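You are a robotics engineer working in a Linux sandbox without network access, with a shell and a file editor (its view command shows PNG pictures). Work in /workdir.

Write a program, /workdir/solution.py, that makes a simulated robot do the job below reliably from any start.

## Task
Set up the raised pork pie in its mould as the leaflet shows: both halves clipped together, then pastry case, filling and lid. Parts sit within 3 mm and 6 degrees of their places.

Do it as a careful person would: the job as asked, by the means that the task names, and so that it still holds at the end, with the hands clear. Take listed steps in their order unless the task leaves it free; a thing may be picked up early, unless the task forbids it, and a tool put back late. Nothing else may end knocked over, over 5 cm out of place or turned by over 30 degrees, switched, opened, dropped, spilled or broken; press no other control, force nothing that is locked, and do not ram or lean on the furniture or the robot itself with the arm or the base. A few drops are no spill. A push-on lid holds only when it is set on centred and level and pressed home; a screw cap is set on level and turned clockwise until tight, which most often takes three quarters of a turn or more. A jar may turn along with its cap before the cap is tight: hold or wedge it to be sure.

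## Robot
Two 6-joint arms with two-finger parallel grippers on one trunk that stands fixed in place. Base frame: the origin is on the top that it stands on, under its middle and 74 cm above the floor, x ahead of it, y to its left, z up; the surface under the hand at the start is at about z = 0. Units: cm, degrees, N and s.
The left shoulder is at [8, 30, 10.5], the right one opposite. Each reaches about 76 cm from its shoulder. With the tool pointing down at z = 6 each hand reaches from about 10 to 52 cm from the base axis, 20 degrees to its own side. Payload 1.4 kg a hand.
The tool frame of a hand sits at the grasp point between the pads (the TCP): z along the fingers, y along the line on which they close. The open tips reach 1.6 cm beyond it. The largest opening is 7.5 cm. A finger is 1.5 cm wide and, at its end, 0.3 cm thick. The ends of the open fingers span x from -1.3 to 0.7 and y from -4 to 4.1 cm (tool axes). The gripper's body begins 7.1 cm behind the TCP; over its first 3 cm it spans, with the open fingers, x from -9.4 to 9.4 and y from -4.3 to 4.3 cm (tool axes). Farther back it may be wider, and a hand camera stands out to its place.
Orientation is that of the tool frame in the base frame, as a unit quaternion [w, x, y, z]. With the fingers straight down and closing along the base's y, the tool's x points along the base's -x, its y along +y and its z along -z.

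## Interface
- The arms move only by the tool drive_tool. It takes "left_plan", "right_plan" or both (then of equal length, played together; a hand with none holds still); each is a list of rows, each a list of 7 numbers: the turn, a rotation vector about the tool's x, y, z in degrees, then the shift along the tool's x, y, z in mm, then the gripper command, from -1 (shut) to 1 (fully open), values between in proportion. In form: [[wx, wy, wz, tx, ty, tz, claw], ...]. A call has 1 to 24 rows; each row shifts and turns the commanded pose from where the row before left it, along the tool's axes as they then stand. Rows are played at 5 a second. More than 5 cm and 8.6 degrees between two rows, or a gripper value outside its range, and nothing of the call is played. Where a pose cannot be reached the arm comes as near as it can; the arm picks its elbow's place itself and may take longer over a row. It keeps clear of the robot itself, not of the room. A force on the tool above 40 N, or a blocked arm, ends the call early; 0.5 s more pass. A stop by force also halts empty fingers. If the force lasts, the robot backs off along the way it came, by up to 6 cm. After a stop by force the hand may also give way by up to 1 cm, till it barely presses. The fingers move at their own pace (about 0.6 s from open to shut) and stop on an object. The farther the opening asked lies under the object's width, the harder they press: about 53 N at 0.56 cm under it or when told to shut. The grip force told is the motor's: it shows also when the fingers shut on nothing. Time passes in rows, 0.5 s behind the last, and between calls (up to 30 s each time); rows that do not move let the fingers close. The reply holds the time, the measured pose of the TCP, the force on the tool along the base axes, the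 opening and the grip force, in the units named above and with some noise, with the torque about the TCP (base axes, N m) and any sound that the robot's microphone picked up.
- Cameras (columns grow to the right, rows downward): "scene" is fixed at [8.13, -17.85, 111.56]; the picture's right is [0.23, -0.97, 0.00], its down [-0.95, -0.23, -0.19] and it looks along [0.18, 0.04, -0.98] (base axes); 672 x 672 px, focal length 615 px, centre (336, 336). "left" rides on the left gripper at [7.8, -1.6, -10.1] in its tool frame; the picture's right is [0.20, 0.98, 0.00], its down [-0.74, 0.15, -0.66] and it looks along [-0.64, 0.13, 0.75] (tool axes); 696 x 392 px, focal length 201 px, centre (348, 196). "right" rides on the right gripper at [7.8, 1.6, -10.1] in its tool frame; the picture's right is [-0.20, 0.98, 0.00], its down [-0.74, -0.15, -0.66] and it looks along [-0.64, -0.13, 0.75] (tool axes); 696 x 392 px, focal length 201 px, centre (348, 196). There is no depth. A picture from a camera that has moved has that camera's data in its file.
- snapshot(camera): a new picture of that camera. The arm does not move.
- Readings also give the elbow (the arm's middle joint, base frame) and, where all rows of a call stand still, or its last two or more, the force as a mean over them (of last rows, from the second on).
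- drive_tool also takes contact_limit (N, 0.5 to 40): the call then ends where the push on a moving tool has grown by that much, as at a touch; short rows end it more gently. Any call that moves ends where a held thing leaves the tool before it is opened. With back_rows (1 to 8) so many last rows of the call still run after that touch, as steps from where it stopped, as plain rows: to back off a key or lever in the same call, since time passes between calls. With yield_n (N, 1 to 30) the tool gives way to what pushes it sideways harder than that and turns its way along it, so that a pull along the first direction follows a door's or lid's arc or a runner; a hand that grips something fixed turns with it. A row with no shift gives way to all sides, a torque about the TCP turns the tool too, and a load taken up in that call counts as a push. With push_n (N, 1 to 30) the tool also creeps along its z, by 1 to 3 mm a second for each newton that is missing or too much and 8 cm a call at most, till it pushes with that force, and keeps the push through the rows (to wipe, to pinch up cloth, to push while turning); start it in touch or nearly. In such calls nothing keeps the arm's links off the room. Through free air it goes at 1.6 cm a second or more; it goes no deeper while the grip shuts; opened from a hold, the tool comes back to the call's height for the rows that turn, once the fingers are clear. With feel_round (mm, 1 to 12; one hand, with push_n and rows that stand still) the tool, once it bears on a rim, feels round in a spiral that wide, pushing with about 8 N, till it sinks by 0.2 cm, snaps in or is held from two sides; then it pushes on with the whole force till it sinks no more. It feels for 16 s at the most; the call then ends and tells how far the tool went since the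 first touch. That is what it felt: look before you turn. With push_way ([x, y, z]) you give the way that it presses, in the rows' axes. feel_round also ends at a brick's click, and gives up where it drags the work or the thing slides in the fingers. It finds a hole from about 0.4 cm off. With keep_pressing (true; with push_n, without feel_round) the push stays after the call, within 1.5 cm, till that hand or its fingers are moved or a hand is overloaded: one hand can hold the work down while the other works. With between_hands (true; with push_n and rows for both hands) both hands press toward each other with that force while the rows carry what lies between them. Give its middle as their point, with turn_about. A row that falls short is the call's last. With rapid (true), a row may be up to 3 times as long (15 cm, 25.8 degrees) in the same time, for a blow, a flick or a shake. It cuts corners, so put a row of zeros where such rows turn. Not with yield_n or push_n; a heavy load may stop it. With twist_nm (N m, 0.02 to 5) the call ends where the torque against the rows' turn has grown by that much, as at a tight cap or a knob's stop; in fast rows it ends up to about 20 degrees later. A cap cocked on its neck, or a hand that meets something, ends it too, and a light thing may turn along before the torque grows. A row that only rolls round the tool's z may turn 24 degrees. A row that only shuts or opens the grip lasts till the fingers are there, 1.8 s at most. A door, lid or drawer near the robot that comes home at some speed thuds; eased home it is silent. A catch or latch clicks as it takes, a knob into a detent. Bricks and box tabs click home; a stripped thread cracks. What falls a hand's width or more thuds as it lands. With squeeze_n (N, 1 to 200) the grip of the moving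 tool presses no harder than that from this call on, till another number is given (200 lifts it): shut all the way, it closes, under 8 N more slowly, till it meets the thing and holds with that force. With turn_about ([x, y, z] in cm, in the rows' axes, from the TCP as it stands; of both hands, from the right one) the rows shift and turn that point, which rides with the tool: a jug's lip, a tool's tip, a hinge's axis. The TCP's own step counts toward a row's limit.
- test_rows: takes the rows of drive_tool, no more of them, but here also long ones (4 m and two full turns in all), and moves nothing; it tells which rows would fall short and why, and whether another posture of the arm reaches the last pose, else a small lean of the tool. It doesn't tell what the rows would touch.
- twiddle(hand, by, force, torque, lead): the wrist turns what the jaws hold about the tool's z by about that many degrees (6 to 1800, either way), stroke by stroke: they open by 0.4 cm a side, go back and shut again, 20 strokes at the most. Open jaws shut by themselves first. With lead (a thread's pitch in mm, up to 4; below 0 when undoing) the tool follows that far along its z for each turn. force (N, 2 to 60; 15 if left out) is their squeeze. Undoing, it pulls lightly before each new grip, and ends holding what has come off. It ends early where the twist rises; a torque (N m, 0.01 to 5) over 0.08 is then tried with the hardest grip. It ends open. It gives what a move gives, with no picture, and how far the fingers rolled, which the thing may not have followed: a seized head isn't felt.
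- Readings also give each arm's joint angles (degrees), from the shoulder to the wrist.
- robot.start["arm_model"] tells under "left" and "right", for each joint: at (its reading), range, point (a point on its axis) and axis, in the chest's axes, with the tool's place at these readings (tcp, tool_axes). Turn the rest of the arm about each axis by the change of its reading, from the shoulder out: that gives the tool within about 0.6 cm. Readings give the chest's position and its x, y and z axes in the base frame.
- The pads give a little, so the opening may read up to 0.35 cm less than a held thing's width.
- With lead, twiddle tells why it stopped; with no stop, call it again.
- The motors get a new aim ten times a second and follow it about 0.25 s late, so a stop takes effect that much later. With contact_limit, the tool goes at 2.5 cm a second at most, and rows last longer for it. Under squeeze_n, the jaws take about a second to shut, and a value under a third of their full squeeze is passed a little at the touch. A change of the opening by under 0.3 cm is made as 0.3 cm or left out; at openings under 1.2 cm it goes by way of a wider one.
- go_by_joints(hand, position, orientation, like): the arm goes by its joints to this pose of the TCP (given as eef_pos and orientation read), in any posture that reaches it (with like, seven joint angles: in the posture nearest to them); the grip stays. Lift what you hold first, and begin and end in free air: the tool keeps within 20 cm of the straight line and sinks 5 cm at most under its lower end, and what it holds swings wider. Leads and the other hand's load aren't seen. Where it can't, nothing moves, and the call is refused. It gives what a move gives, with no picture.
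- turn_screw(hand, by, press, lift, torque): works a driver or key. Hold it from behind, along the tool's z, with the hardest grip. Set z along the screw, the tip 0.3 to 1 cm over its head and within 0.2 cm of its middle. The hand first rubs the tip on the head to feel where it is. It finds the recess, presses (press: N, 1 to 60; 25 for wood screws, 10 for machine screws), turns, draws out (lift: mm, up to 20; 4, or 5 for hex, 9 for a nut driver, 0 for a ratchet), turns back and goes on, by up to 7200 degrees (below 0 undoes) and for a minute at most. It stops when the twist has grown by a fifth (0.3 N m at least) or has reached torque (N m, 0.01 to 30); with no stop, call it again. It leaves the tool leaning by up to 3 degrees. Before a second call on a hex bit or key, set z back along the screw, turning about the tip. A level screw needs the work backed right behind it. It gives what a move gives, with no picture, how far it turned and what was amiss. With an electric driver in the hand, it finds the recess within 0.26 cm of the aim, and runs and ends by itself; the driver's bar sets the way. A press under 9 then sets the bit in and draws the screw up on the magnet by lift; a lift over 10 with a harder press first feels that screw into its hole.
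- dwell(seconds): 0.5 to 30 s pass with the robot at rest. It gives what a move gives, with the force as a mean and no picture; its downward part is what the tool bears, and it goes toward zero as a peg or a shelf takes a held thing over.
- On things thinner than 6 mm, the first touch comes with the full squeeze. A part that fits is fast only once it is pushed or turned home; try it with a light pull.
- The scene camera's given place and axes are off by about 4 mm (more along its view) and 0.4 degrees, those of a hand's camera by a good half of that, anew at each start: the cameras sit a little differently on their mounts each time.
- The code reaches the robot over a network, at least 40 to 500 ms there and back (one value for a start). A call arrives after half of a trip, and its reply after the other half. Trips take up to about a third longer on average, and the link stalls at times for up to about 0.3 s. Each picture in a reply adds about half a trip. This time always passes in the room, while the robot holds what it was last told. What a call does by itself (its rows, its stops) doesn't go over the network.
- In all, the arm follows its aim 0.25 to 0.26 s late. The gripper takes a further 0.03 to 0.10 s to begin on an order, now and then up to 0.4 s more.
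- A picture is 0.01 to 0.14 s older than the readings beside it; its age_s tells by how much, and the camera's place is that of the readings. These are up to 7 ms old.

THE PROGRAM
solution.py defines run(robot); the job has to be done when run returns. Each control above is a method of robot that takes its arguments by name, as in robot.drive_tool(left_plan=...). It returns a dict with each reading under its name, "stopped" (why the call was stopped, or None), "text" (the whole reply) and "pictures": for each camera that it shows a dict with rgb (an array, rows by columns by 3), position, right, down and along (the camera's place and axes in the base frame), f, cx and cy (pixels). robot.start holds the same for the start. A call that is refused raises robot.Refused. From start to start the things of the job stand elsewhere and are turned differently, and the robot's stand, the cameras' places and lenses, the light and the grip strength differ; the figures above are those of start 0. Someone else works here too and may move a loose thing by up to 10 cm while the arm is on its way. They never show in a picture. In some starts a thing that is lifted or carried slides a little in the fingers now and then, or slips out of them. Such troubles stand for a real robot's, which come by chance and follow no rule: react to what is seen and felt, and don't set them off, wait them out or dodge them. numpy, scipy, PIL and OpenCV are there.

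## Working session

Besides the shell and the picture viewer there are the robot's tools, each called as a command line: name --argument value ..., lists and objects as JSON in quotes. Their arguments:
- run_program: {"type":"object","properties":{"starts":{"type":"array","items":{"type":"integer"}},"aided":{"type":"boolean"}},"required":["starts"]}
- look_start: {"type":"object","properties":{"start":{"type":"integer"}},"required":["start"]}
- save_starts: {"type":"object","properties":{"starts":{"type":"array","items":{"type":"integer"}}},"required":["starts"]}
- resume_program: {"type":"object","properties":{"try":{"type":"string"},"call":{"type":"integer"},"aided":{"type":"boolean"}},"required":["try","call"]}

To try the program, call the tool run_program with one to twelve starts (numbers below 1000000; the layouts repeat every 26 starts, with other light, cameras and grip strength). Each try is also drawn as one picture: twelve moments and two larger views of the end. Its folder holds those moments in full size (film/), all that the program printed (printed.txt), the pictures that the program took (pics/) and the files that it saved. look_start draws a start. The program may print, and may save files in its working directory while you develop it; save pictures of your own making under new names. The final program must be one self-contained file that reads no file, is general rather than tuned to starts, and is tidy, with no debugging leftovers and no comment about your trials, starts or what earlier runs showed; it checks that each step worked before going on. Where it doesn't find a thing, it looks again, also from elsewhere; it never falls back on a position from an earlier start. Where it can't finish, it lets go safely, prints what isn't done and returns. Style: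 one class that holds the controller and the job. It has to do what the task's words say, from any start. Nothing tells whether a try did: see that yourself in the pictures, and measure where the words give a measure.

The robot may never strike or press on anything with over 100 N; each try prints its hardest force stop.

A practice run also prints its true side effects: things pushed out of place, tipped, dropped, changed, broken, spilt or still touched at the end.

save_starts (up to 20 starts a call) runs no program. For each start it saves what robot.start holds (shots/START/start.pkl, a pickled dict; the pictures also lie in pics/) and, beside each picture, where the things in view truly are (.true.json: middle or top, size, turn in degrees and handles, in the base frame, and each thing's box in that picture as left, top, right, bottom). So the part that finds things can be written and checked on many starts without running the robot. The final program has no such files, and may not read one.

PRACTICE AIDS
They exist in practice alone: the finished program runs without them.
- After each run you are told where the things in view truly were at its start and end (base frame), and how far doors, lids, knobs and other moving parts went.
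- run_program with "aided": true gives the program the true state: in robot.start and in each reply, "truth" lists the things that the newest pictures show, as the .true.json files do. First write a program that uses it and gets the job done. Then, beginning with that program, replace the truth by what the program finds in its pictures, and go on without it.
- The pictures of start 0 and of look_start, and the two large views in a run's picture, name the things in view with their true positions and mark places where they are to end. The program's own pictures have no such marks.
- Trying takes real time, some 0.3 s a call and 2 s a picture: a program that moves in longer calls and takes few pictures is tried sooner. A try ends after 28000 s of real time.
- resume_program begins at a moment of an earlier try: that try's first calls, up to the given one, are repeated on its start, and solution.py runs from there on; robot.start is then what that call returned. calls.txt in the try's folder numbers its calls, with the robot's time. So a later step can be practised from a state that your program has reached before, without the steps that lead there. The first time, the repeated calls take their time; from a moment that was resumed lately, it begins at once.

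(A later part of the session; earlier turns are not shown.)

```bash
cd /workdir && cat src/a_geometry.py src/b_shapes.py
```

```text
"""Sets up a raised pork pie: two mould halves, two clips, pastry case, filling and lid.

Things are found by laying the outlines of their shapes on the edges in the pictures. Each
picture from a hand also locates that hand over the red board, which corrects the arm's
readings. Lengths are in cm, angles in degrees, and a pose is a 4 x 4 matrix.
"""
import itertools
import math
from types import SimpleNamespace as Record

import cv2
import numpy as np
from scipy.spatial import ConvexHull
from scipy.spatial.transform import Rotation


# ---------------------------------------------------------------- poses

UP = np.array([0, 0, 1.0])


def rot(vector):
    return cv2.Rodrigues(np.radians(np.asarray(vector, float)))[0]


def rotvec(pose):
    return np.degrees(Rotation.from_matrix(pose[:3, :3]).as_rotvec())


def frame(position=(0, 0, 0), turn=None):
    pose = np.eye(4)
    pose[:3, 3] = position
    if turn is not None:
        pose[:3, :3] = rot(turn)
    return pose


def spin(x=0, y=0, z=0):
    return frame(turn=(x, y, z))


def shift(x=0, y=0, z=0):
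    return frame((x, y, z))


def inv(pose):
    inverse = np.eye(4)
    inverse[:3, :3] = pose[:3, :3].T
    inverse[:3, 3] = -pose[:3, :3].T @ pose[:3, 3]
    return inverse


def apply(pose, points):
    return np.asarray(points) @ pose[:3, :3].T + pose[:3, 3]


def norm(vectors):
    return np.linalg.norm(vectors, axis=-1)


def unit(vectors):
    return vectors / (norm(vectors)[..., None] + 1e-12)


def turned_about(pose, point, turn):
    """The pose turned by a rotation vector of the room about a point of the room."""
    return frame(point, turn) @ frame(-np.asarray(point)) @ pose


def swung(pose, point, start, end):
    """The pose turned about a point, so that one direction of the room goes over into another."""
    axis = np.cross(start, end)
    return turned_about(pose, point, unit(axis) * math.degrees(math.atan2(norm(axis), start @ end)))


def apart(first, second):
    """Distance and angle between two poses."""
    step = inv(first) @ second
    return norm(step[:3, 3]), norm(rotvec(step))


def heading(pose):
    return math.degrees(math.atan2(pose[1, 0], pose[0, 0]))


def tilt(pose):
    return math.degrees(math.acos(np.clip(pose[2, 2], -1, 1)))


def levelled(pose, height):
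    return frame((*pose[:2, 3], height), (0, 0, heading(pose)))


def laid_flat(pose, point):
    """The pose turned about a point till the steepest of its axes is vertical."""
    axis = np.abs(pose[2, :3]).argmax()
    return swung(pose, point, pose[:3, axis] * np.sign(pose[2, axis]), UP)


def is_flat(pose):
    return np.abs(pose[2, :3]).max() > math.cos(math.radians(1.5))


def ramp(value, low, high):
    return np.clip((value - low) / (high - low), 0, 1)


def square_grid(half, step):
    marks = np.arange(-half, half + step / 2, step)
    return np.array([(x, y, 0) for x in marks for y in marks])


def eased(length, pace, braking):
    """Shares of a way, in steps up to `pace` long that grow from a creep and shrink to one."""
    for count in itertools.count(2):
        steps = np.minimum(pace, 0.25 * np.minimum(1.7 ** np.arange(count),
                                                   braking ** np.arange(count)[::-1]))
        if steps.sum() >= length:
            return np.cumsum(steps) / steps.sum()


# ---------------------------------------------------------------- arms

# Joints: turret, shoulder, elbow, wrist pitch, wrist side, wrist roll.
JOINT_LOW = np.array([-140, -80, 28, -88, -88, -118.0])
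JOINT_HIGH = np.array([140, 110, 170, 88, 88, 118.0])
FRICTION = np.array([0.27, 0.5, 0.55, 0.35, 0.3, 0.4])  # how far a joint trails its aim
RUN_UP = 0.6  # a joint that sticks makes no turn shorter than this
SHOULDER, WRIST = [1], [3, 4, 5]
POINTING_DOWN = np.diag([-1.0, 1, -1, 1])


def arm_geometry(start, side):
    model = start['arm_model'][side]
    points = np.array(model['point']) + start['chest position']
    tool = frame(np.array(model['tcp']) + start['chest position'])
    tool[:3, :3] = np.array(model['tool_axes']).T
    roll_axis = np.array(model['axis'][6])
    wrist = points[6] + roll_axis * ((points[5] - points[6]) @ roll_axis)
    upper, fore = points[3] - points[1], points[4] - points[3]
    return Record(foot=np.r_[points[0, :2], points[1, 2]], out=norm((points[1] - points[0])[:2]),
                  upper=norm(upper), fore=norm(fore), link=norm(wrist - points[4]),
                  bend=math.degrees(math.acos(unit(upper) @ unit(fore))) - model['at'][3],
                  wrist=apply(inv(tool), wrist))


def joints_for(arm, pose):
    """Joint angles for a pose of the tool; out of reach, the elbow comes out past its limit."""
    x, y, z = (pose[:3, :3] @ arm.wrist + pose[:3, 3] - arm.foot).tolist()
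    turret = math.atan2(y, x)
    c, s = math.cos(turret), math.sin(turret)
    radial, sideways, up = (np.array([[c, s, 0], [-s, c, 0], [0, 0, 1]]) @ pose[:3, :3]).tolist()
    pitch = (math.atan2(radial[2], up[2]) + 0.5) % math.tau - 0.5
    c, s = math.cos(pitch), math.sin(pitch)
    side = -math.asin(max(-1, min(1, sideways[2])))
    roll = math.atan2(s * up[1] - c * radial[1], c * radial[0] - s * up[0])
    reach, rise = math.hypot(x, y) - arm.out - arm.link * s, z - arm.link * c
    fold = (reach ** 2 + rise ** 2 - arm.upper ** 2 - arm.fore ** 2) / (2 * arm.upper * arm.fore)
    fold = math.acos(max(-1, min(1, fold)))
    shoulder = math.atan2(reach, rise) - math.atan2(
        arm.fore * math.sin(fold), arm.upper + arm.fore * math.cos(fold))
    elbow = fold - math.radians(arm.bend)
    return np.degrees([turret, shoulder, elbow, pitch - shoulder - elbow, side, roll])


def links_at(arm, joints):
    """Frames of the upper arm, forearm, wrist link and tool."""
    upper = frame(arm.foot, (0, 0, joints[0])) @ frame((arm.out, 0, 0), (0, joints[1], 0))
    fore = upper @ frame((0, 0, arm.upper), (0, joints[2] + arm.bend, 0))
    link = fore @ frame((0, 0, arm.fore), (0, joints[3] - arm.bend, 0))
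    wrist = link @ frame((0, 0, arm.link), (joints[4], 0, 0)) @ spin(z=joints[5])
    return upper, fore, link, wrist @ frame(-arm.wrist)


def tool_at(arm, joints):
    return links_at(arm, joints)[-1]


def slack(arm, pose):
    """How far the joint nearest to a limit is from it at this pose."""
    joints = joints_for(arm, pose)
    return min((joints - JOINT_LOW).min(), (JOINT_HIGH - joints).min())


def within_reach(arm, pose, margin=3):
    """The pose, leaning away from the arm's foot as far as it takes to reach it."""
    turret = math.radians(joints_for(arm, pose)[0])
    axis = np.array([math.sin(turret), -math.cos(turret), 0])
    best, most = pose, -math.inf
    for lean in range(0, 46, 3):
        leaning = turned_about(pose, pose[:3, 3], lean * axis)
        spare = slack(arm, leaning)
        if spare > most + 0.5 or spare >= margin:
            best, most = leaning, spare
        if spare >= margin:
            break
    return best


def poses_between(arm, start, end, shares):
    """Poses on the way: the tool swings round the arm's foot and turns as the joints do."""
    ends = []
    for pose in (start, end):
        x, y, z = pose[:3, 3] - arm.foot
        ends.append(np.r_[math.atan2(y, x), math.hypot(x, y), z, joints_for(arm, pose)])
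    poses = []
    for share in shares:
        bearing, radius, height, *joints = ends[0] + share * (ends[1] - ends[0])
        pose = tool_at(arm, joints)
        pose[:3, 3] = arm.foot + (radius * math.cos(bearing), radius * math.sin(bearing), height)
        poses.append(within_reach(arm, pose, margin=0))
    return poses


# ---------------------------------------------------------------- shapes

def oval(a, b, z, corners=32):
    angles = np.arange(corners) * math.tau / corners
    return np.c_[a * np.cos(angles), b * np.sin(angles), np.full(corners, z)]


def ovals(*sizes):
    return [oval(*size) for size in sizes]


def rounded(a, b, z, radius):
    angles = np.radians(np.concatenate([90 * k + np.linspace(0, 90, 5) for k in range(4)]))
    signs = np.repeat([(1, 1), (-1, 1), (-1, -1), (1, -1)], 5, axis=0)
    points = signs * (a - radius, b - radius) + radius * np.c_[np.cos(angles), np.sin(angles)]
    return np.c_[points, np.full(20, z)]


def oblong(x0, x1, y0, y1, z):
    return np.array([(x0, y0, z), (x1, y0, z), (x1, y1, z), (x0, y1, z)], float)


def block(x0, x1, y0, y1, z0, z1):
    return [oblong(x0, x1, y0, y1, z0), oblong(x0, x1, y0, y1, z1)]


def solid(*lofts, crease=35, cue=None, rim_only=False):
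    """A mesh of closed pieces, each skinned over a list of rings.

    The cue rates the colours on both sides of an edge in a picture as this thing's border.
    """
    corners, faces = np.zeros((0, 3)), np.zeros((0, 3), int)
    for rings in lofts:
        n, points = len(rings[0]), np.vstack(rings)
        last = len(points) - n
        skin = [(0, i + 1, i) for i in range(1, n - 1)]
        skin += [(last, last + i, last + i + 1) for i in range(1, n - 1)]
        for a in range(last):
            b = a - a % n + (a + 1) % n
            skin += [(a, b, b + n), (a, b + n, a + n)]
        skin = np.array(skin)
        if np.linalg.det(points[skin]).sum() < 0:
            skin = skin[:, ::-1]
        corners, faces = np.vstack([corners, points]), np.vstack([faces, skin + len(corners)])
    a, b, c = corners[faces].transpose(1, 0, 2)
    normals = unit(np.cross(b - a, c - a))
    neighbours = {}
    for index, face in enumerate(faces.tolist()):
        for i in range(3):
            neighbours.setdefault(tuple(sorted((face[i], face[i - 1]))), []).append(index)
    edges, sides = np.array(list(neighbours)), np.array(list(neighbours.values()))
    flatness = (normals[sides[:, 0]] * normals[sides[:, 1]]).sum(1)
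    bent = flatness < 0.99999
    middle = (corners.min(0) + corners.max(0)) / 2
    return Record(corners=corners, faces=faces, normals=normals, levels=(normals * a).sum(1),
                  edges=edges[bent], sides=sides[bent], cue=cue, rim_only=rim_only,
                  sharp=flatness[bent] < math.cos(math.radians(crease)),
                  middle=middle, size=np.ptp(corners, axis=0), radius=norm(corners - middle).max())


def squashed(mesh, axis, ratio):
    stretch = np.eye(3) + (ratio - 1) * np.outer(axis, axis)
    corners = mesh.middle + (mesh.corners - mesh.middle) @ stretch
    normals = unit(mesh.normals @ np.linalg.inv(stretch))
    levels = (normals * corners[mesh.faces[:, 0]]).sum(1)
    return Record(**{**vars(mesh), 'corners': corners, 'normals': normals, 'levels': levels})


def surface_points(mesh, spacing=0.4):
    points = []
    for a, b, c in mesh.corners[mesh.faces]:
        steps = np.linspace(0, 1, int(max(norm(b - a), norm(c - a)) / spacing * 1.5) + 2)
        u, v = (grid.ravel()[:, None] for grid in np.meshgrid(steps, steps))
        points.append(a + u * (b - a) + u * v * (c - b))
    points = np.vstack(points)
    return points[np.unique(np.round(points / spacing), axis=0, return_index=True)[1]]


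def redness(colour):
    return (colour[..., 0] - np.maximum(colour[..., 1], colour[..., 2])) / (colour[..., 0] + 12)


def yellowness(colour):
    return (np.minimum(colour[..., 0], colour[..., 1]) - colour[..., 2]) / (colour[..., 0] + 12)


def is_red(colour):
    return ramp(redness(colour), 0.24, 0.36)


def is_pastry(colour):
    return ramp(yellowness(colour), 0.07, 0.12) * ramp(redness(colour), 0.28, 0.18)


def is_meat(colour):
    red = redness(colour)
    return ramp(red, 0.08, 0.14) * ramp(red, 0.41, 0.33) * ramp(yellowness(colour), 0.12, 0.07)


def is_brass(colour):
    return ramp(yellowness(colour), 0.1, 0.2)


def is_steel(colour):
    return 1 - is_pastry(colour)


def board_border(inside, outside):
    darker = ramp(outside[..., 0] / (inside[..., 0] + 1), 0.85, 0.72)
    return is_red(inside) * np.maximum(1 - is_red(outside), darker)


def plate_border(inside, outside):
    return (1 - is_red(inside)) * (0.3 + 0.7 * is_red(outside))


def meat_border(inside, outside):
    paler = ramp((inside[..., 1] + 8) / (outside[..., 1] + 8), 1.08, 1.3)
    return np.maximum(is_meat(inside) * (1 - 0.7 * is_meat(outside)), paler * is_red(outside))


def finger_border(inside, outside):
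    return ramp(inside.max(-1), 110, 80) * ramp(outside.max(-1) - inside.max(-1), 10, 30)


def half_mesh():
    angles = np.linspace(0, math.pi, 21)[1:-1]
    inner = [(6.6, 0), (4.5, 0), *zip(4.5 * np.cos(angles), 3.1 * np.sin(angles))]
    outer = [(6.6, 0.2), (4.7, 0.2), *zip(4.7 * np.cos(angles), 3.3 * np.sin(angles))]
    inner += [(-4.5, 0), (-6.6, 0)]
    outer += [(-4.7, 0.2), (-6.6, 0.2)]
    return solid([np.array([(*i, 0), (*o, 0), (*o, 5.2), (*i, 5.2)]) for i, o in zip(inner, outer)])


def clip_mesh():
    """A capped channel, open toward -x, whose jaws taper at the foot."""
    outer = [(-0.8, 0.6), (0.8, 0.6), (0.8, -0.6), (-0.8, -0.6)]
    inner = [(-0.8, 0.3, 0.5), (0.5, 0.3, 0.2), (0.5, -0.3, 0.2), (-0.8, -0.3, 0.5)]
    return solid([np.array([i, (*o, 0), (*o, 5.3), (*i[:2], 5.3)]) for i, o in zip(inner, outer)],
                 block(-0.8, 0.8, -0.6, 0.6, 5.3, 5.6))


def lid_mesh():
    """A plug under a fluted disc with a six-sided chimney."""
    def flutes(z):
        return np.where(np.arange(48)[:, None] % 2, oval(4.32, 2.92, z, 48), oval(4.59, 3.19, z, 48))

    return solid([oval(3.8, 2.4, 0, 48), oval(3.8, 2.4, 0.7, 48), flutes(0.7), flutes(1.3),
                  oval(0.5, 0.5, 1.3, 48)],
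                 [oval(r, r, z, 6) for r, z in [(0.97, 1.3), (0.97, 2.8), (0.64, 2.8), (0.64, 1.31)]],
                 crease=80)


def finger_mesh(side, margin=0.0):
    sections = [(1.59 + margin, -0.48, 0.33, 0.31), (1.44, -0.77, 0.57, 0.24),
                (-0.4, -2.24, 0.55, 0.57), (-2, -3.27, 0.67, 0.91), (-4, -4.73, 0.64, 1.82)]
    if margin:
        sections.append((-7, -9, 1.1, 2))
    return solid([oblong(back - margin, front + margin, 0, side * (thick + margin), z)
                  for z, back, front, thick in sections], cue=finger_border, rim_only=True)


def hand_boxes(opening):
    """Low and high corners of boxes that enclose the fingers, body, camera and wrist."""
    boxes = [(-9.9, 1.4, -4.4, 4.4, -12, -6.5), (1.4, 10.2, -4, 4, -13, -7),
             (-9, 0, -4.5, 4.5, -22, -12)]
    for back, thick, z0, z1 in [(-1.1, 0.33, 1, 1.6), (-1.7, 0.45, 0.3, 1), (-2.2, 0.6, -0.4, 0.3),
                                (-3.3, 0.9, -2, -0.4), (-4.8, 1.8, -4, -2), (-7, 2, -5.5, -4),
                                (-9.6, 2, -8, -5.5)]:
        near, far = opening / 2, opening / 2 + thick
        boxes += [(back, 0.65, near, far, z0, z1), (back, 0.65, -far, -near, z0, z1)]
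    boxes = np.array(boxes)
    return boxes[:, 0::2], boxes[:, 1::2]


def box_gap(low, high, points):
    """Distance from the nearest point to the nearest box, counted up to 3 cm."""
    points = points[((points > low.min(0) - 3) & (points < high.max(0) + 3)).all(1)][:, None]
    return norm(np.maximum(0, np.maximum(low - points, points - high))).min(initial=3)


def meets_itself(arm, tool):
    """Whether the gripper's body or its camera comes too near the arm's foot or upper arm."""
    upper = links_at(arm, joints_for(arm, tool))[0]
    low, high = hand_boxes(0)
    for link, length, margins in ((upper, 21, (4.9, 2.2)), (frame(arm.foot), -10.5, (7.9, 3.5))):
        axis = apply(inv(tool) @ link, np.linspace((0, 0, 0), length * UP, 12))
        gaps = norm(np.maximum(0, np.maximum(low[:2] - axis[:, None], axis[:, None] - high[:2])))
        if (gaps < margins).any():
            return True
    return False


ON_ITS_SIDE, ON_ITS_BACK = spin(x=90), spin(x=-90)
LEANS = (-10, 0, -20, 10, -30, -45, 20, 32)


def pinches(point, across, depth, width, opening, cost=0, leans=LEANS):
    """Ways to close the fingers along the heading `across`, `depth` deep below a top point."""
    side_view = np.array([(back + share * (0.57 - back), 0, z) for share in (0, 1)
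                          for z in np.arange(1.5, -2, -0.05) for back in [0.8 * z - 1.92]])
    grips = []
    for lean, turn in itertools.product(leans, (-90, 90)):
        tool = POINTING_DOWN @ spin(y=lean)
        x, _, z = apply(tool, side_view).T
        touching = x[z < z.min() + depth]
        tool[:3, 3] = -(touching.min() + touching.max()) / 2, 0, -z.min() - depth
        grips.append(Record(pose=frame(point, (0, 0, across + turn)) @ tool, width=width,
                            opening=opening, cost=cost + ((lean + 8) / 15) ** 2, rest=None))
    return grips


def end_pinches(mesh, depth, x=0.0, rest=ON_ITS_SIDE):
    """Ways to take a thing that has fallen over by its top and its foot."""
    length, top = mesh.size[2], apply(rest, mesh.corners)[:, 2].max()
    grips = pinches((x, apply(rest, mesh.middle)[1], top), 90, depth, length, length + 2)
    return [Record(**{**vars(grip), 'pose': inv(rest) @ grip.pose}) for grip in grips]


def lying_clip_grips(along, leans, stays_lying=False):
    """Ways to take a clip that lies on one of its long faces, so far along from its foot."""
    grips = []
    for roll, width, height in [(0, 1.2, 1.6), (90, 1.6, 1.2), (180, 1.2, 1.6), (270, 1.6, 1.2)]:
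        rest = spin(y=90) @ spin(z=roll)
        for grip in pinches((along, 0, height / 2), 90, height - 0.3, width, width + 2,
                            20 * stays_lying, leans):
            grip.pose, grip.rest = inv(rest) @ grip.pose, rest if stays_lying else None
            grips.append(grip)
    return grips


def half_grips():
    grips = []
    for angle, cost in [(90, 0), (70, 2), (110, 2), (50, 6), (130, 6)]:
        c, s = math.cos(math.radians(angle)), math.sin(math.radians(angle))
        across = math.degrees(math.atan2(s / 3.2, c / 4.6))
        grips += pinches((4.6 * c, 3.2 * s, 5.2), across, 2.2, 0.2, 2.6, cost)
    return grips


def kind(name, mesh, tint, reversible=False, **traits):
    """What all things of one sort share.

    twins, flips: turns that leave it looking the same; rests: its turns standing and fallen over;
    grips, spare_grips: poses of the tool on it; lying_grips: those to stand it up with;
    turning_grips: those to lay it down at another heading with; squeeze: their force in N;
    topple: a tilt from which it falls onto its foot;
    mouth, drop: its heights over its place where it enters and where it is let go;
    leeway: how well it has to be lined up; play: the spread of its pose in the fingers;
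    tolerance: the misfit in cm and degrees from which it is taken out and put in again.
    """
    defaults = dict(twins=[np.eye(4), spin(z=180)], tinted=0.8, rests=[np.eye(4)], grips=[],
                    lying_grips=[], spare_grips=[], turning_grips=[], tolerance=(0.27, 4.5))
    points = surface_points(mesh)
    return Record(name=name, mesh=mesh, tint=tint, points=points, centre=points.mean(0),
                  flips=[np.eye(4)] + reversible * [shift(z=mesh.size[2]) @ spin(y=180)],
                  **{**defaults, **traits})


BOARD_TOP = 1.5
BOARD = solid(block(-27.88, 27.88, -13.88, 13.88, 1.49, BOARD_TOP), cue=board_border, rim_only=True)
BOARD_ROUGH = solid(block(-28, 28, -14, 14, 0, BOARD_TOP), rim_only=True,
                    cue=lambda inside, outside: is_red(inside) * (1 - is_red(outside)))
FINGERS = {side: finger_mesh(side) for side in (1, -1)}
FINGER_COVERS = {side: finger_mesh(side, margin=0.15) for side in (1, -1)}
HAND_COVER = solid(block(-9.6, 1.2, -5.6, 5.6, -21, -5.6))
LINK_COVER = solid(block(-5.5, 5.5, -5.5, 5.5, -5, 30))
FOOT_COVER = solid(block(-5, 5, -5.5, 5.5, -10.5, 0), block(-5, 5, -11, 11, -10.5, -10))
POLE = solid([oval(r, r, z, 12) + (x, 0, 0) for x, z, r in [
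    (0, 0, 5.5), (0, 6, 5.5), (0, 6.1, 3), (0, 12, 3), (-16.5, 55.5, 3), (-12, 70, 5)]])

PLATE_MESH = solid([rounded(8, 4.5, z, 2) for z in (0.29, 0.3)], cue=plate_border, rim_only=True)
HALF_MESH = half_mesh()
CASE_MESH = solid(ovals((4.18, 2.78, 0), (4.38, 2.98, 0.2), (4.38, 2.98, 5.6), (4, 2.6, 5.6),
                        (4, 2.6, 0.5)), crease=50)
FILLING_MESH = solid(ovals((3.09, 1.72, 0), (3.64, 2.27, 0.5), (3.64, 2.27, 3.55),
                           (3.14, 1.77, 4.1)), cue=meat_border, rim_only=True)

BASE = kind('mould base', PLATE_MESH, lambda colour: 1 - is_red(colour))
HALF = kind('mould half', HALF_MESH, is_steel, reversible=True, twins=[np.eye(4)],
            rests=[np.eye(4), ON_ITS_SIDE, ON_ITS_BACK], grips=half_grips(),
            lying_grips=end_pinches(HALF_MESH, 0.9) + [
                grip for x in (-5.3, 5.3) for grip in end_pinches(HALF_MESH, 0.9, x, ON_ITS_BACK)],
            squeeze=200, topple=21, mouth=0.5, drop=0.1, play=(0.03, 0.03, 0.04, 2.5, 2, 1))
CLIP = kind('mould clip', clip_mesh(), is_brass, twins=[np.eye(4)], tinted=0.3,
            rests=[np.eye(4), spin(y=90)], grips=pinches((0, 0, 5.6), 90, 1.8, 1.2, 3),
            lying_grips=lying_clip_grips(4.5, (-37, -32)),
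            turning_grips=lying_clip_grips(2.8, (-10, 0, -20), stays_lying=True),
            squeeze=200, mouth=5.2, drop=0.05, leeway=0.14, play=(0.03, 0.03, 0.06, 1, 1, 1))
CASE = kind('pastry case', CASE_MESH, is_pastry, rests=[np.eye(4), ON_ITS_SIDE],
            grips=pinches((0, 0, 5.6), 90, 1.4, 6, 7.5), lying_grips=end_pinches(CASE_MESH, 1.6),
            squeeze=5, topple=20, mouth=4.9, drop=1.1, leeway=0.1,
            play=(0.3, 0.05, 0.3, 1.5, 2, 3), tolerance=(0.5, 10))
FILLING = kind('pork filling', FILLING_MESH, is_meat, reversible=True,
               rests=[np.eye(4), ON_ITS_SIDE], grips=pinches((0, 0, 4.1), 90, 1.5, 4.54, 6.6),
               spare_grips=pinches((0, 0, 4.1), 0, 1.9, 7.28, 7.5, cost=8),
               lying_grips=end_pinches(FILLING_MESH, 1.6), squeeze=5, topple=28, mouth=5.1,
               drop=2.7, leeway=0.15, play=(0.3, 0.05, 0.3, 1.5, 0.5, 2), tolerance=(0.9, 20))
LID = kind('pastry lid', lid_mesh(), is_pastry,
           grips=[grip for across in (90, 30, 150)
                  for grip in pinches((0, 0, 2.8), across, 1.2, 1.9, 4)],
           squeeze=3, mouth=0.7, drop=0.05, leeway=0.1, play=(0.03, 0.03, 0.06, 1.5, 1.5, 2),
           tolerance=(0.23, 4.5))
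```

```bash
cd /workdir && cat src/c_vision.py
```

```text
# ---------------------------------------------------------------- pictures

def white_balance(rgb):
    """Gains that make the light, nearly colourless parts of a picture grey."""
    pixels = rgb[::4, ::4].reshape(-1, 3).astype(np.float32)
    bright = pixels.max(1)
    pale = pixels[(bright > 70) & (bright < 245) & (pixels.min(1) > 0.65 * bright)]
    gains = np.median(pale.mean(1, keepdims=True) / pale, axis=0) if len(pale) > 50 else np.ones(3)
    return gains.astype(np.float32)


def view_of(picture, gains):
    """A picture with its camera.

    `riders` (in the camera's frame) and `blockers` hide what is behind them; a `mask` does, too.
    """
    pose = frame(picture['position'])
    u, _, w = np.linalg.svd(np.array([picture['right'], picture['down'], picture['along']]).T)
    pose[:3, :3] = u @ w
    image = cv2.GaussianBlur(picture['rgb'].astype(np.float32) * gains, (0, 0), 0.6)
    return Record(pose=pose, focal=picture['f'], image=image, riders=[], blockers=[], mask=None,
                  centre=np.array([picture['cx'], picture['cy']]) - 0.5)


def pixels_of(view, points):
    """Where points of the camera's frame lie in the picture."""
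    return points[..., :2] / np.maximum(points[..., 2:], 0.5) * view.focal + view.centre


def sample(image, pixels):
    pixels = pixels.astype(np.float32)
    return cv2.remap(image, pixels[..., 0], pixels[..., 1], cv2.INTER_LINEAR,
                     borderMode=cv2.BORDER_REPLICATE)


def hidden_by(mesh, pose, points):
    """Which points lie behind the mesh; both are given in the camera's frame."""
    hidden = np.zeros(len(points), bool)
    near = norm(np.cross(unit(points), apply(pose, mesh.middle))) < mesh.radius
    if near.any():
        facing = mesh.normals @ inv(pose)[:3, 3] - mesh.levels > 1e-3
        triangles = apply(pose, mesh.corners)[mesh.faces[facing]]
        shares = np.linalg.inv(triangles.transpose(0, 2, 1)).reshape(-1, 3) @ points[near].T
        shares = shares.reshape(len(triangles), 3, near.sum())
        behind = shares.sum(1) > 1 + 0.12 / norm(points[near])
        hidden[near] = ((shares.min(1) > 0) & behind).any(0)
    return hidden


def in_sight(view, points, blockers):
    """Which points of the room show in the picture."""
    to_camera = inv(view.pose)
    points = apply(to_camera, points)
    pixels = pixels_of(view, points)
    limits = np.array(view.image.shape[1::-1]) - 4
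    shown = (points[:, 2] > 2) & (pixels > 3).all(1) & (pixels < limits).all(1)
    if view.mask is not None:
        shown[shown] = view.mask[tuple(pixels[shown].round().astype(int).T[::-1])] > 0
    for mesh, pose in view.riders + [(mesh, to_camera @ pose) for mesh, pose in blockers]:
        shown[shown] = ~hidden_by(mesh, pose, points[shown])
    return shown


def outline(view, mesh, pose, step=3.0):
    """Points, `step` pixels apart, and directions along the edges that face the camera."""
    eye = apply(inv(pose), view.pose[:3, 3])
    facing = (mesh.normals @ eye > mesh.levels)[mesh.sides]
    drawn = facing[:, 0] != facing[:, 1]
    if not mesh.rim_only:
        drawn |= mesh.sharp & facing.any(1)
    starts, ends = mesh.corners[mesh.edges[drawn]].transpose(1, 0, 2)
    lengths = norm(ends - starts) * view.focal / np.maximum(norm((starts + ends) / 2 - eye), 8)
    along = np.r_[0, np.cumsum(lengths)]
    marks = np.arange(step / 2, along[-1], step)
    edge = np.searchsorted(along, marks) - 1
    points = starts[edge] + ((marks - along[edge]) / lengths[edge])[:, None] * (ends - starts)[edge]
    directions = unit(ends - starts)[edge]
    outward = mesh.normals[mesh.sides[drawn]].sum(1)[edge]
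    directions[(np.cross(points - eye, directions) * outward).sum(1) < 0] *= -1
    unhidden = ~hidden_by(mesh, inv(view.pose) @ pose, apply(inv(view.pose) @ pose, points))
    return points[unhidden], directions[unhidden]


def edge_normals(view, pose, points, directions):
    """The outline's points in the camera's frame, and its outward normals in the picture."""
    pose = inv(view.pose) @ pose
    points = apply(pose, points)
    return points, unit(np.cross(points, directions @ pose[:3, :3].T)[:, :2])


def nearest_edges(view, pixels, normals, reach, cue):
    """How far along each normal the best edge lies, and how clear it is (0 to 1)."""
    steps = np.arange(-2 * reach - 3, 2 * reach + 3.01, 0.5)
    line = pixels[:, None] + steps[:, None] * normals[:, None]
    aside = normals[:, None, ::-1] * (1, -1)
    colours = sum(sample(view.image, line + side * aside) for side in (-1, 0, 1)) / 3
    slope = norm(colours[:, 2:] - colours[:, :-2])
    before, here, after = slope[:, 2:-4], slope[:, 3:-3], slope[:, 4:-2]
    clarity = here / (here + 8) * ((here >= before) & (here > after) & (here > 2.5))
    if cue:
        clarity = clarity * cue(colours[:, :-8], colours[:, 8:])
    steps = steps[4:-4]
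    best = np.arange(len(pixels)), (clarity * np.exp(-0.5 * (steps / reach) ** 2)).argmax(1)
    curve = np.minimum(before[best] - 2 * here[best] + after[best], -1e-3)
    between = np.clip(0.25 * (before[best] - after[best]) / curve, -0.25, 0.25)
    return steps[best[1]] + between, clarity[best]


def body(mesh, pose, doubt, pivot=None, start=None):
    """An unknown pose: `doubt` is its spread along and about the axes of the pivot frame."""
    if pivot is None:
        pivot = frame(apply(pose, mesh.middle))
    return Record(mesh=mesh, guess=pose, pose=pose if start is None else start, pivot=pivot,
                  weight=1 / np.square(doubt), support=0.0, shown=0.0, agreement=np.zeros(0),
                  rates=np.zeros((0, 6)))


def pixel_rates(view, mover, points, normals):
    """How far the points move along the normals for each cm and degree of the mover."""
    to_pivot = inv(mover.pivot) @ view.pose
    rates = np.c_[normals, -(normals * points[:, :2]).sum(1) / points[:, 2]]
    rates = rates * (view.focal / points[:, 2:]) @ to_pivot[:3, :3].T
    return np.c_[rates, np.radians(np.cross(apply(to_pivot, points), rates))]


def fit(view, bodies, reaches, camera=None):
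    """Moves the bodies, and the camera if it is given as one, till outlines and edges agree.

    Each body is left with its `support` by edges and the share of its outline that is `shown`.
    """
    movers = bodies + ([camera] if camera else [])
    weights = np.concatenate([mover.weight for mover in movers])
    for turn, reach in enumerate(reaches):
        if turn % 3 == 0:
            for one in bodies:
                points, directions = outline(view, one.mesh, one.pose)
                others = [(other.mesh, other.pose) for other in bodies if other is not one]
                shown = in_sight(view, apply(one.pose, points), view.blockers + others)
                one.outline = points[shown], directions[shown]
                one.shown, one.support = shown.sum() / max(len(shown), 1), 0.0
        seen, rates, offsets, clarities = [], [], [], []
        for index, one in enumerate(bodies):
            if len(one.outline[0]) < 4:
                continue
            points, normals = edge_normals(view, one.pose, *one.outline)
            offset, clarity = nearest_edges(view, pixels_of(view, points), normals, reach,
                                            one.mesh.cue)
            rate = np.zeros((len(points), len(weights)))
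            rate[:, 6 * index:6 * index + 6] = pixel_rates(view, one, points, normals)
            if camera:
                rate[:, -6:] = -pixel_rates(view, camera, points, normals)
            seen.append(one)
            rates.append(rate)
            offsets.append(offset)
            clarities.append(clarity)
        if not seen:
            return
        rate, offset, clarity = (np.concatenate(rows) for rows in (rates, offsets, clarities))
        strays = [inv(mover.pivot) @ mover.pose @ inv(mover.guess) @ mover.pivot for mover in movers]
        stray = np.concatenate([np.r_[pose[:3, 3], rotvec(pose)] for pose in strays])
        step = np.zeros(len(weights))
        for scale in (1, 0.6, 0.4):
            trust = clarity / (reach * (1 + ((offset - rate @ step) / (scale * reach)) ** 2)) ** 2
            step = np.linalg.solve((rate.T * trust) @ rate + np.diag(weights),
                                   (rate.T * trust) @ offset - weights * stray)
        for mover, move in zip(movers, step.reshape(-1, 6)):
            mover.pose = mover.pivot @ frame(move[:3], move[3:]) @ inv(mover.pivot) @ mover.pose
        if camera:
            view.pose = camera.pose
        for one, rate, offset, clarity in zip(seen, rates, offsets, clarities):
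            one.agreement = clarity * np.exp(-0.5 * ((offset - rate @ step) / 0.7) ** 2)
            one.support, one.rates = one.agreement.mean(), rate


def tint_share(view, kind, pose):
    """How much of what shows of a thing at this pose has its colour."""
    points = apply(pose, kind.mesh.middle + 0.92 * (kind.points[::7] - kind.mesh.middle))
    points = points[in_sight(view, points, view.blockers)]
    if not len(points):
        return 0.0
    pixels = pixels_of(view, apply(inv(view.pose), points))
    return float(kind.tint(sample(view.image, pixels[None])).mean())


def unexplained(view, known, board):
    """A mask of the picture without the known things, the board's border and other long lines."""
    mask = np.ones(view.image.shape[:2], np.float32)
    to_camera = inv(view.pose)
    for mesh, pose in view.riders + [(mesh, to_camera @ pose) for mesh, pose in known]:
        corners = apply(pose, mesh.corners)
        if corners[:, 2].min() > 1:
            hull = cv2.convexHull(pixels_of(view, corners).round().astype(np.int32))
            cv2.fillConvexPoly(mask, hull, 0)
    border = apply(to_camera @ board, outline(view, BOARD_ROUGH, board, step=1.5)[0])
    for pixel in pixels_of(view, border[border[:, 2] > 1]).round().astype(int).tolist():
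        cv2.circle(mask, pixel, 1, 0, -1)
    length = 17 * view.focal / min(norm((board - view.pose)[:3, 3]), 1.3 * view.pose[2, 3])
    lines = cv2.HoughLinesP(cv2.Canny(np.clip(view.image, 0, 255).astype(np.uint8), 25, 50), 1,
                            math.pi / 720, int(0.5 * length), None, length, 6)
    for x0, y0, x1, y1 in [] if lines is None else lines.reshape(-1, 4).tolist():
        cv2.line(mask, (x0, y0), (x1, y1), 0, 2)
    return cv2.erode(mask, np.ones((3, 3)))


def edge_maps(view, blur):
    """How clear the edges are in each of eight directions."""
    dx, dy = (cv2.Sobel(view.image, cv2.CV_32F, *order) / 8 for order in ((1, 0), (0, 1)))
    slopes = np.array([norm(dx * math.cos(angle) + dy * math.sin(angle))
                       for angle in np.arange(8) * math.pi / 8])
    strongest = slopes.max(0) + 1e-6
    clarity = ramp(slopes / strongest, 0.75, 0.97) * ramp(strongest, 2, 16) ** 0.7 * view.mask
    return np.array([cv2.GaussianBlur(layer, (0, 0), blur) for layer in clarity.astype(np.float32)])


def likely_poses(view, kind, spots, spacing, at_rest, count):
    """The poses near the spots, standing or lying, that best explain edges and colours."""
    to_camera = inv(view.pose)
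    scale = view.focal / norm(np.mean(spots, axis=0) - view.pose[:3, 3])
    edges = edge_maps(view, blur=max(1.0, 0.22 * scale))
    tint = kind.tint(view.image) * view.mask
    limits = np.array(tint.shape[::-1]) - 1

    def lookup(points, offsets):
        pixels = pixels_of(view, points + (offsets @ to_camera[:3, :3].T)[:, None])
        return tuple(np.clip(pixels.round().astype(int), 0, limits).transpose(2, 0, 1)[::-1])

    promise = (cv2.GaussianBlur(edges.sum(0), (0, 0), 2 * scale)
               * cv2.GaussianBlur(tint, (0, 0), 2 * scale))
    promise = promise[lookup(apply(to_camera, [(0, 0, 3)]), spots)][:, 0]
    edges -= 0.7 * edges.mean(0)
    grid = square_grid(spacing / 2, 0.4)
    inner = kind.points[::len(kind.points) // 25]
    found = []
    for spot, rest in itertools.product(spots[np.argsort(-promise)[:4 * count]], kind.rests):
        for yaw in range(0, 360 // len(kind.twins if rest[2, 2] > 0.5 else kind.flips), 10):
            flat = frame(spot, (0, 0, yaw)) @ rest @ frame(-kind.centre)
            poses = [at_rest(kind, flat)]
            if spacing > 2 and not is_flat(poses[0]):
                poses.append(shift(z=BOARD_TOP - apply(flat, kind.mesh.corners)[:, 2].min()) @ flat)
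            for pose in poses:
                points, normals = edge_normals(view, pose, *outline(view, kind.mesh, pose, 0.6 * scale))
                layers = np.round(np.arctan2(*normals.T[::-1]) * 8 / math.pi).astype(int) % 8
                scores = edges[(layers, *lookup(points, grid))].sum(1) / max(len(points), 1)
                scores *= 0.1 + tint[lookup(apply(to_camera @ pose, inner), grid)].mean(1)
                found.append((scores.max(), frame(grid[scores.argmax()]) @ pose))
    best = []
    for _, pose in sorted(found, key=lambda entry: -entry[0]):
        if all(gap > 1.5 or angle > 25 for gap, angle in (apart(pose, other) for other in best)):
            best.append(pose)
            if len(best) == count:
                break
    return best


def rated_fit(view, kind, guess, doubt, reach):
    """A guess refined by edges up to `reach` cm off, with a `rating` between 0 and 1."""
    scale = view.focal / norm(guess[:3, 3] - view.pose[:3, 3])
    found = body(kind.mesh, guess, doubt)
    fit(view, [found], np.maximum(1, reach * scale * np.array([1, 0.7, 0.5, 0.3, 0.15, 0])))
    found.rating = (found.support * min(1, found.shown / 0.6)
                    * min(1, tint_share(view, kind, found.pose) / kind.tinted))
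    return found



def clip_looks(view, pose):
    """How well a clip at this pose explains the dark slot and the pale cap in the picture."""
    pose = inv(view.pose) @ pose
    end = np.sign(inv(pose)[0, 3])
    stripes = [np.linspace((0.8 * end, y, 2.5), (0.8 * end, y, 4.8), 8) for y in (0, -0.45, 0.45)]
    middle, *sides = sample(view.image, pixels_of(view, apply(pose, stripes))).mean((1, 2)) + 1
    cap = sample(view.image, pixels_of(view, apply(pose, [oblong(-0.65, 0.65, -0.45, 0.45, 5.6)])))
    pale = ramp(cap[..., 1] / (cap[..., 0] + 1), 0.55, 0.75) * is_brass(cap)
    return 0.2 * pale.mean() - 0.15 * end * ramp(1 - middle / min(sides), 0.08, 0.3)
```

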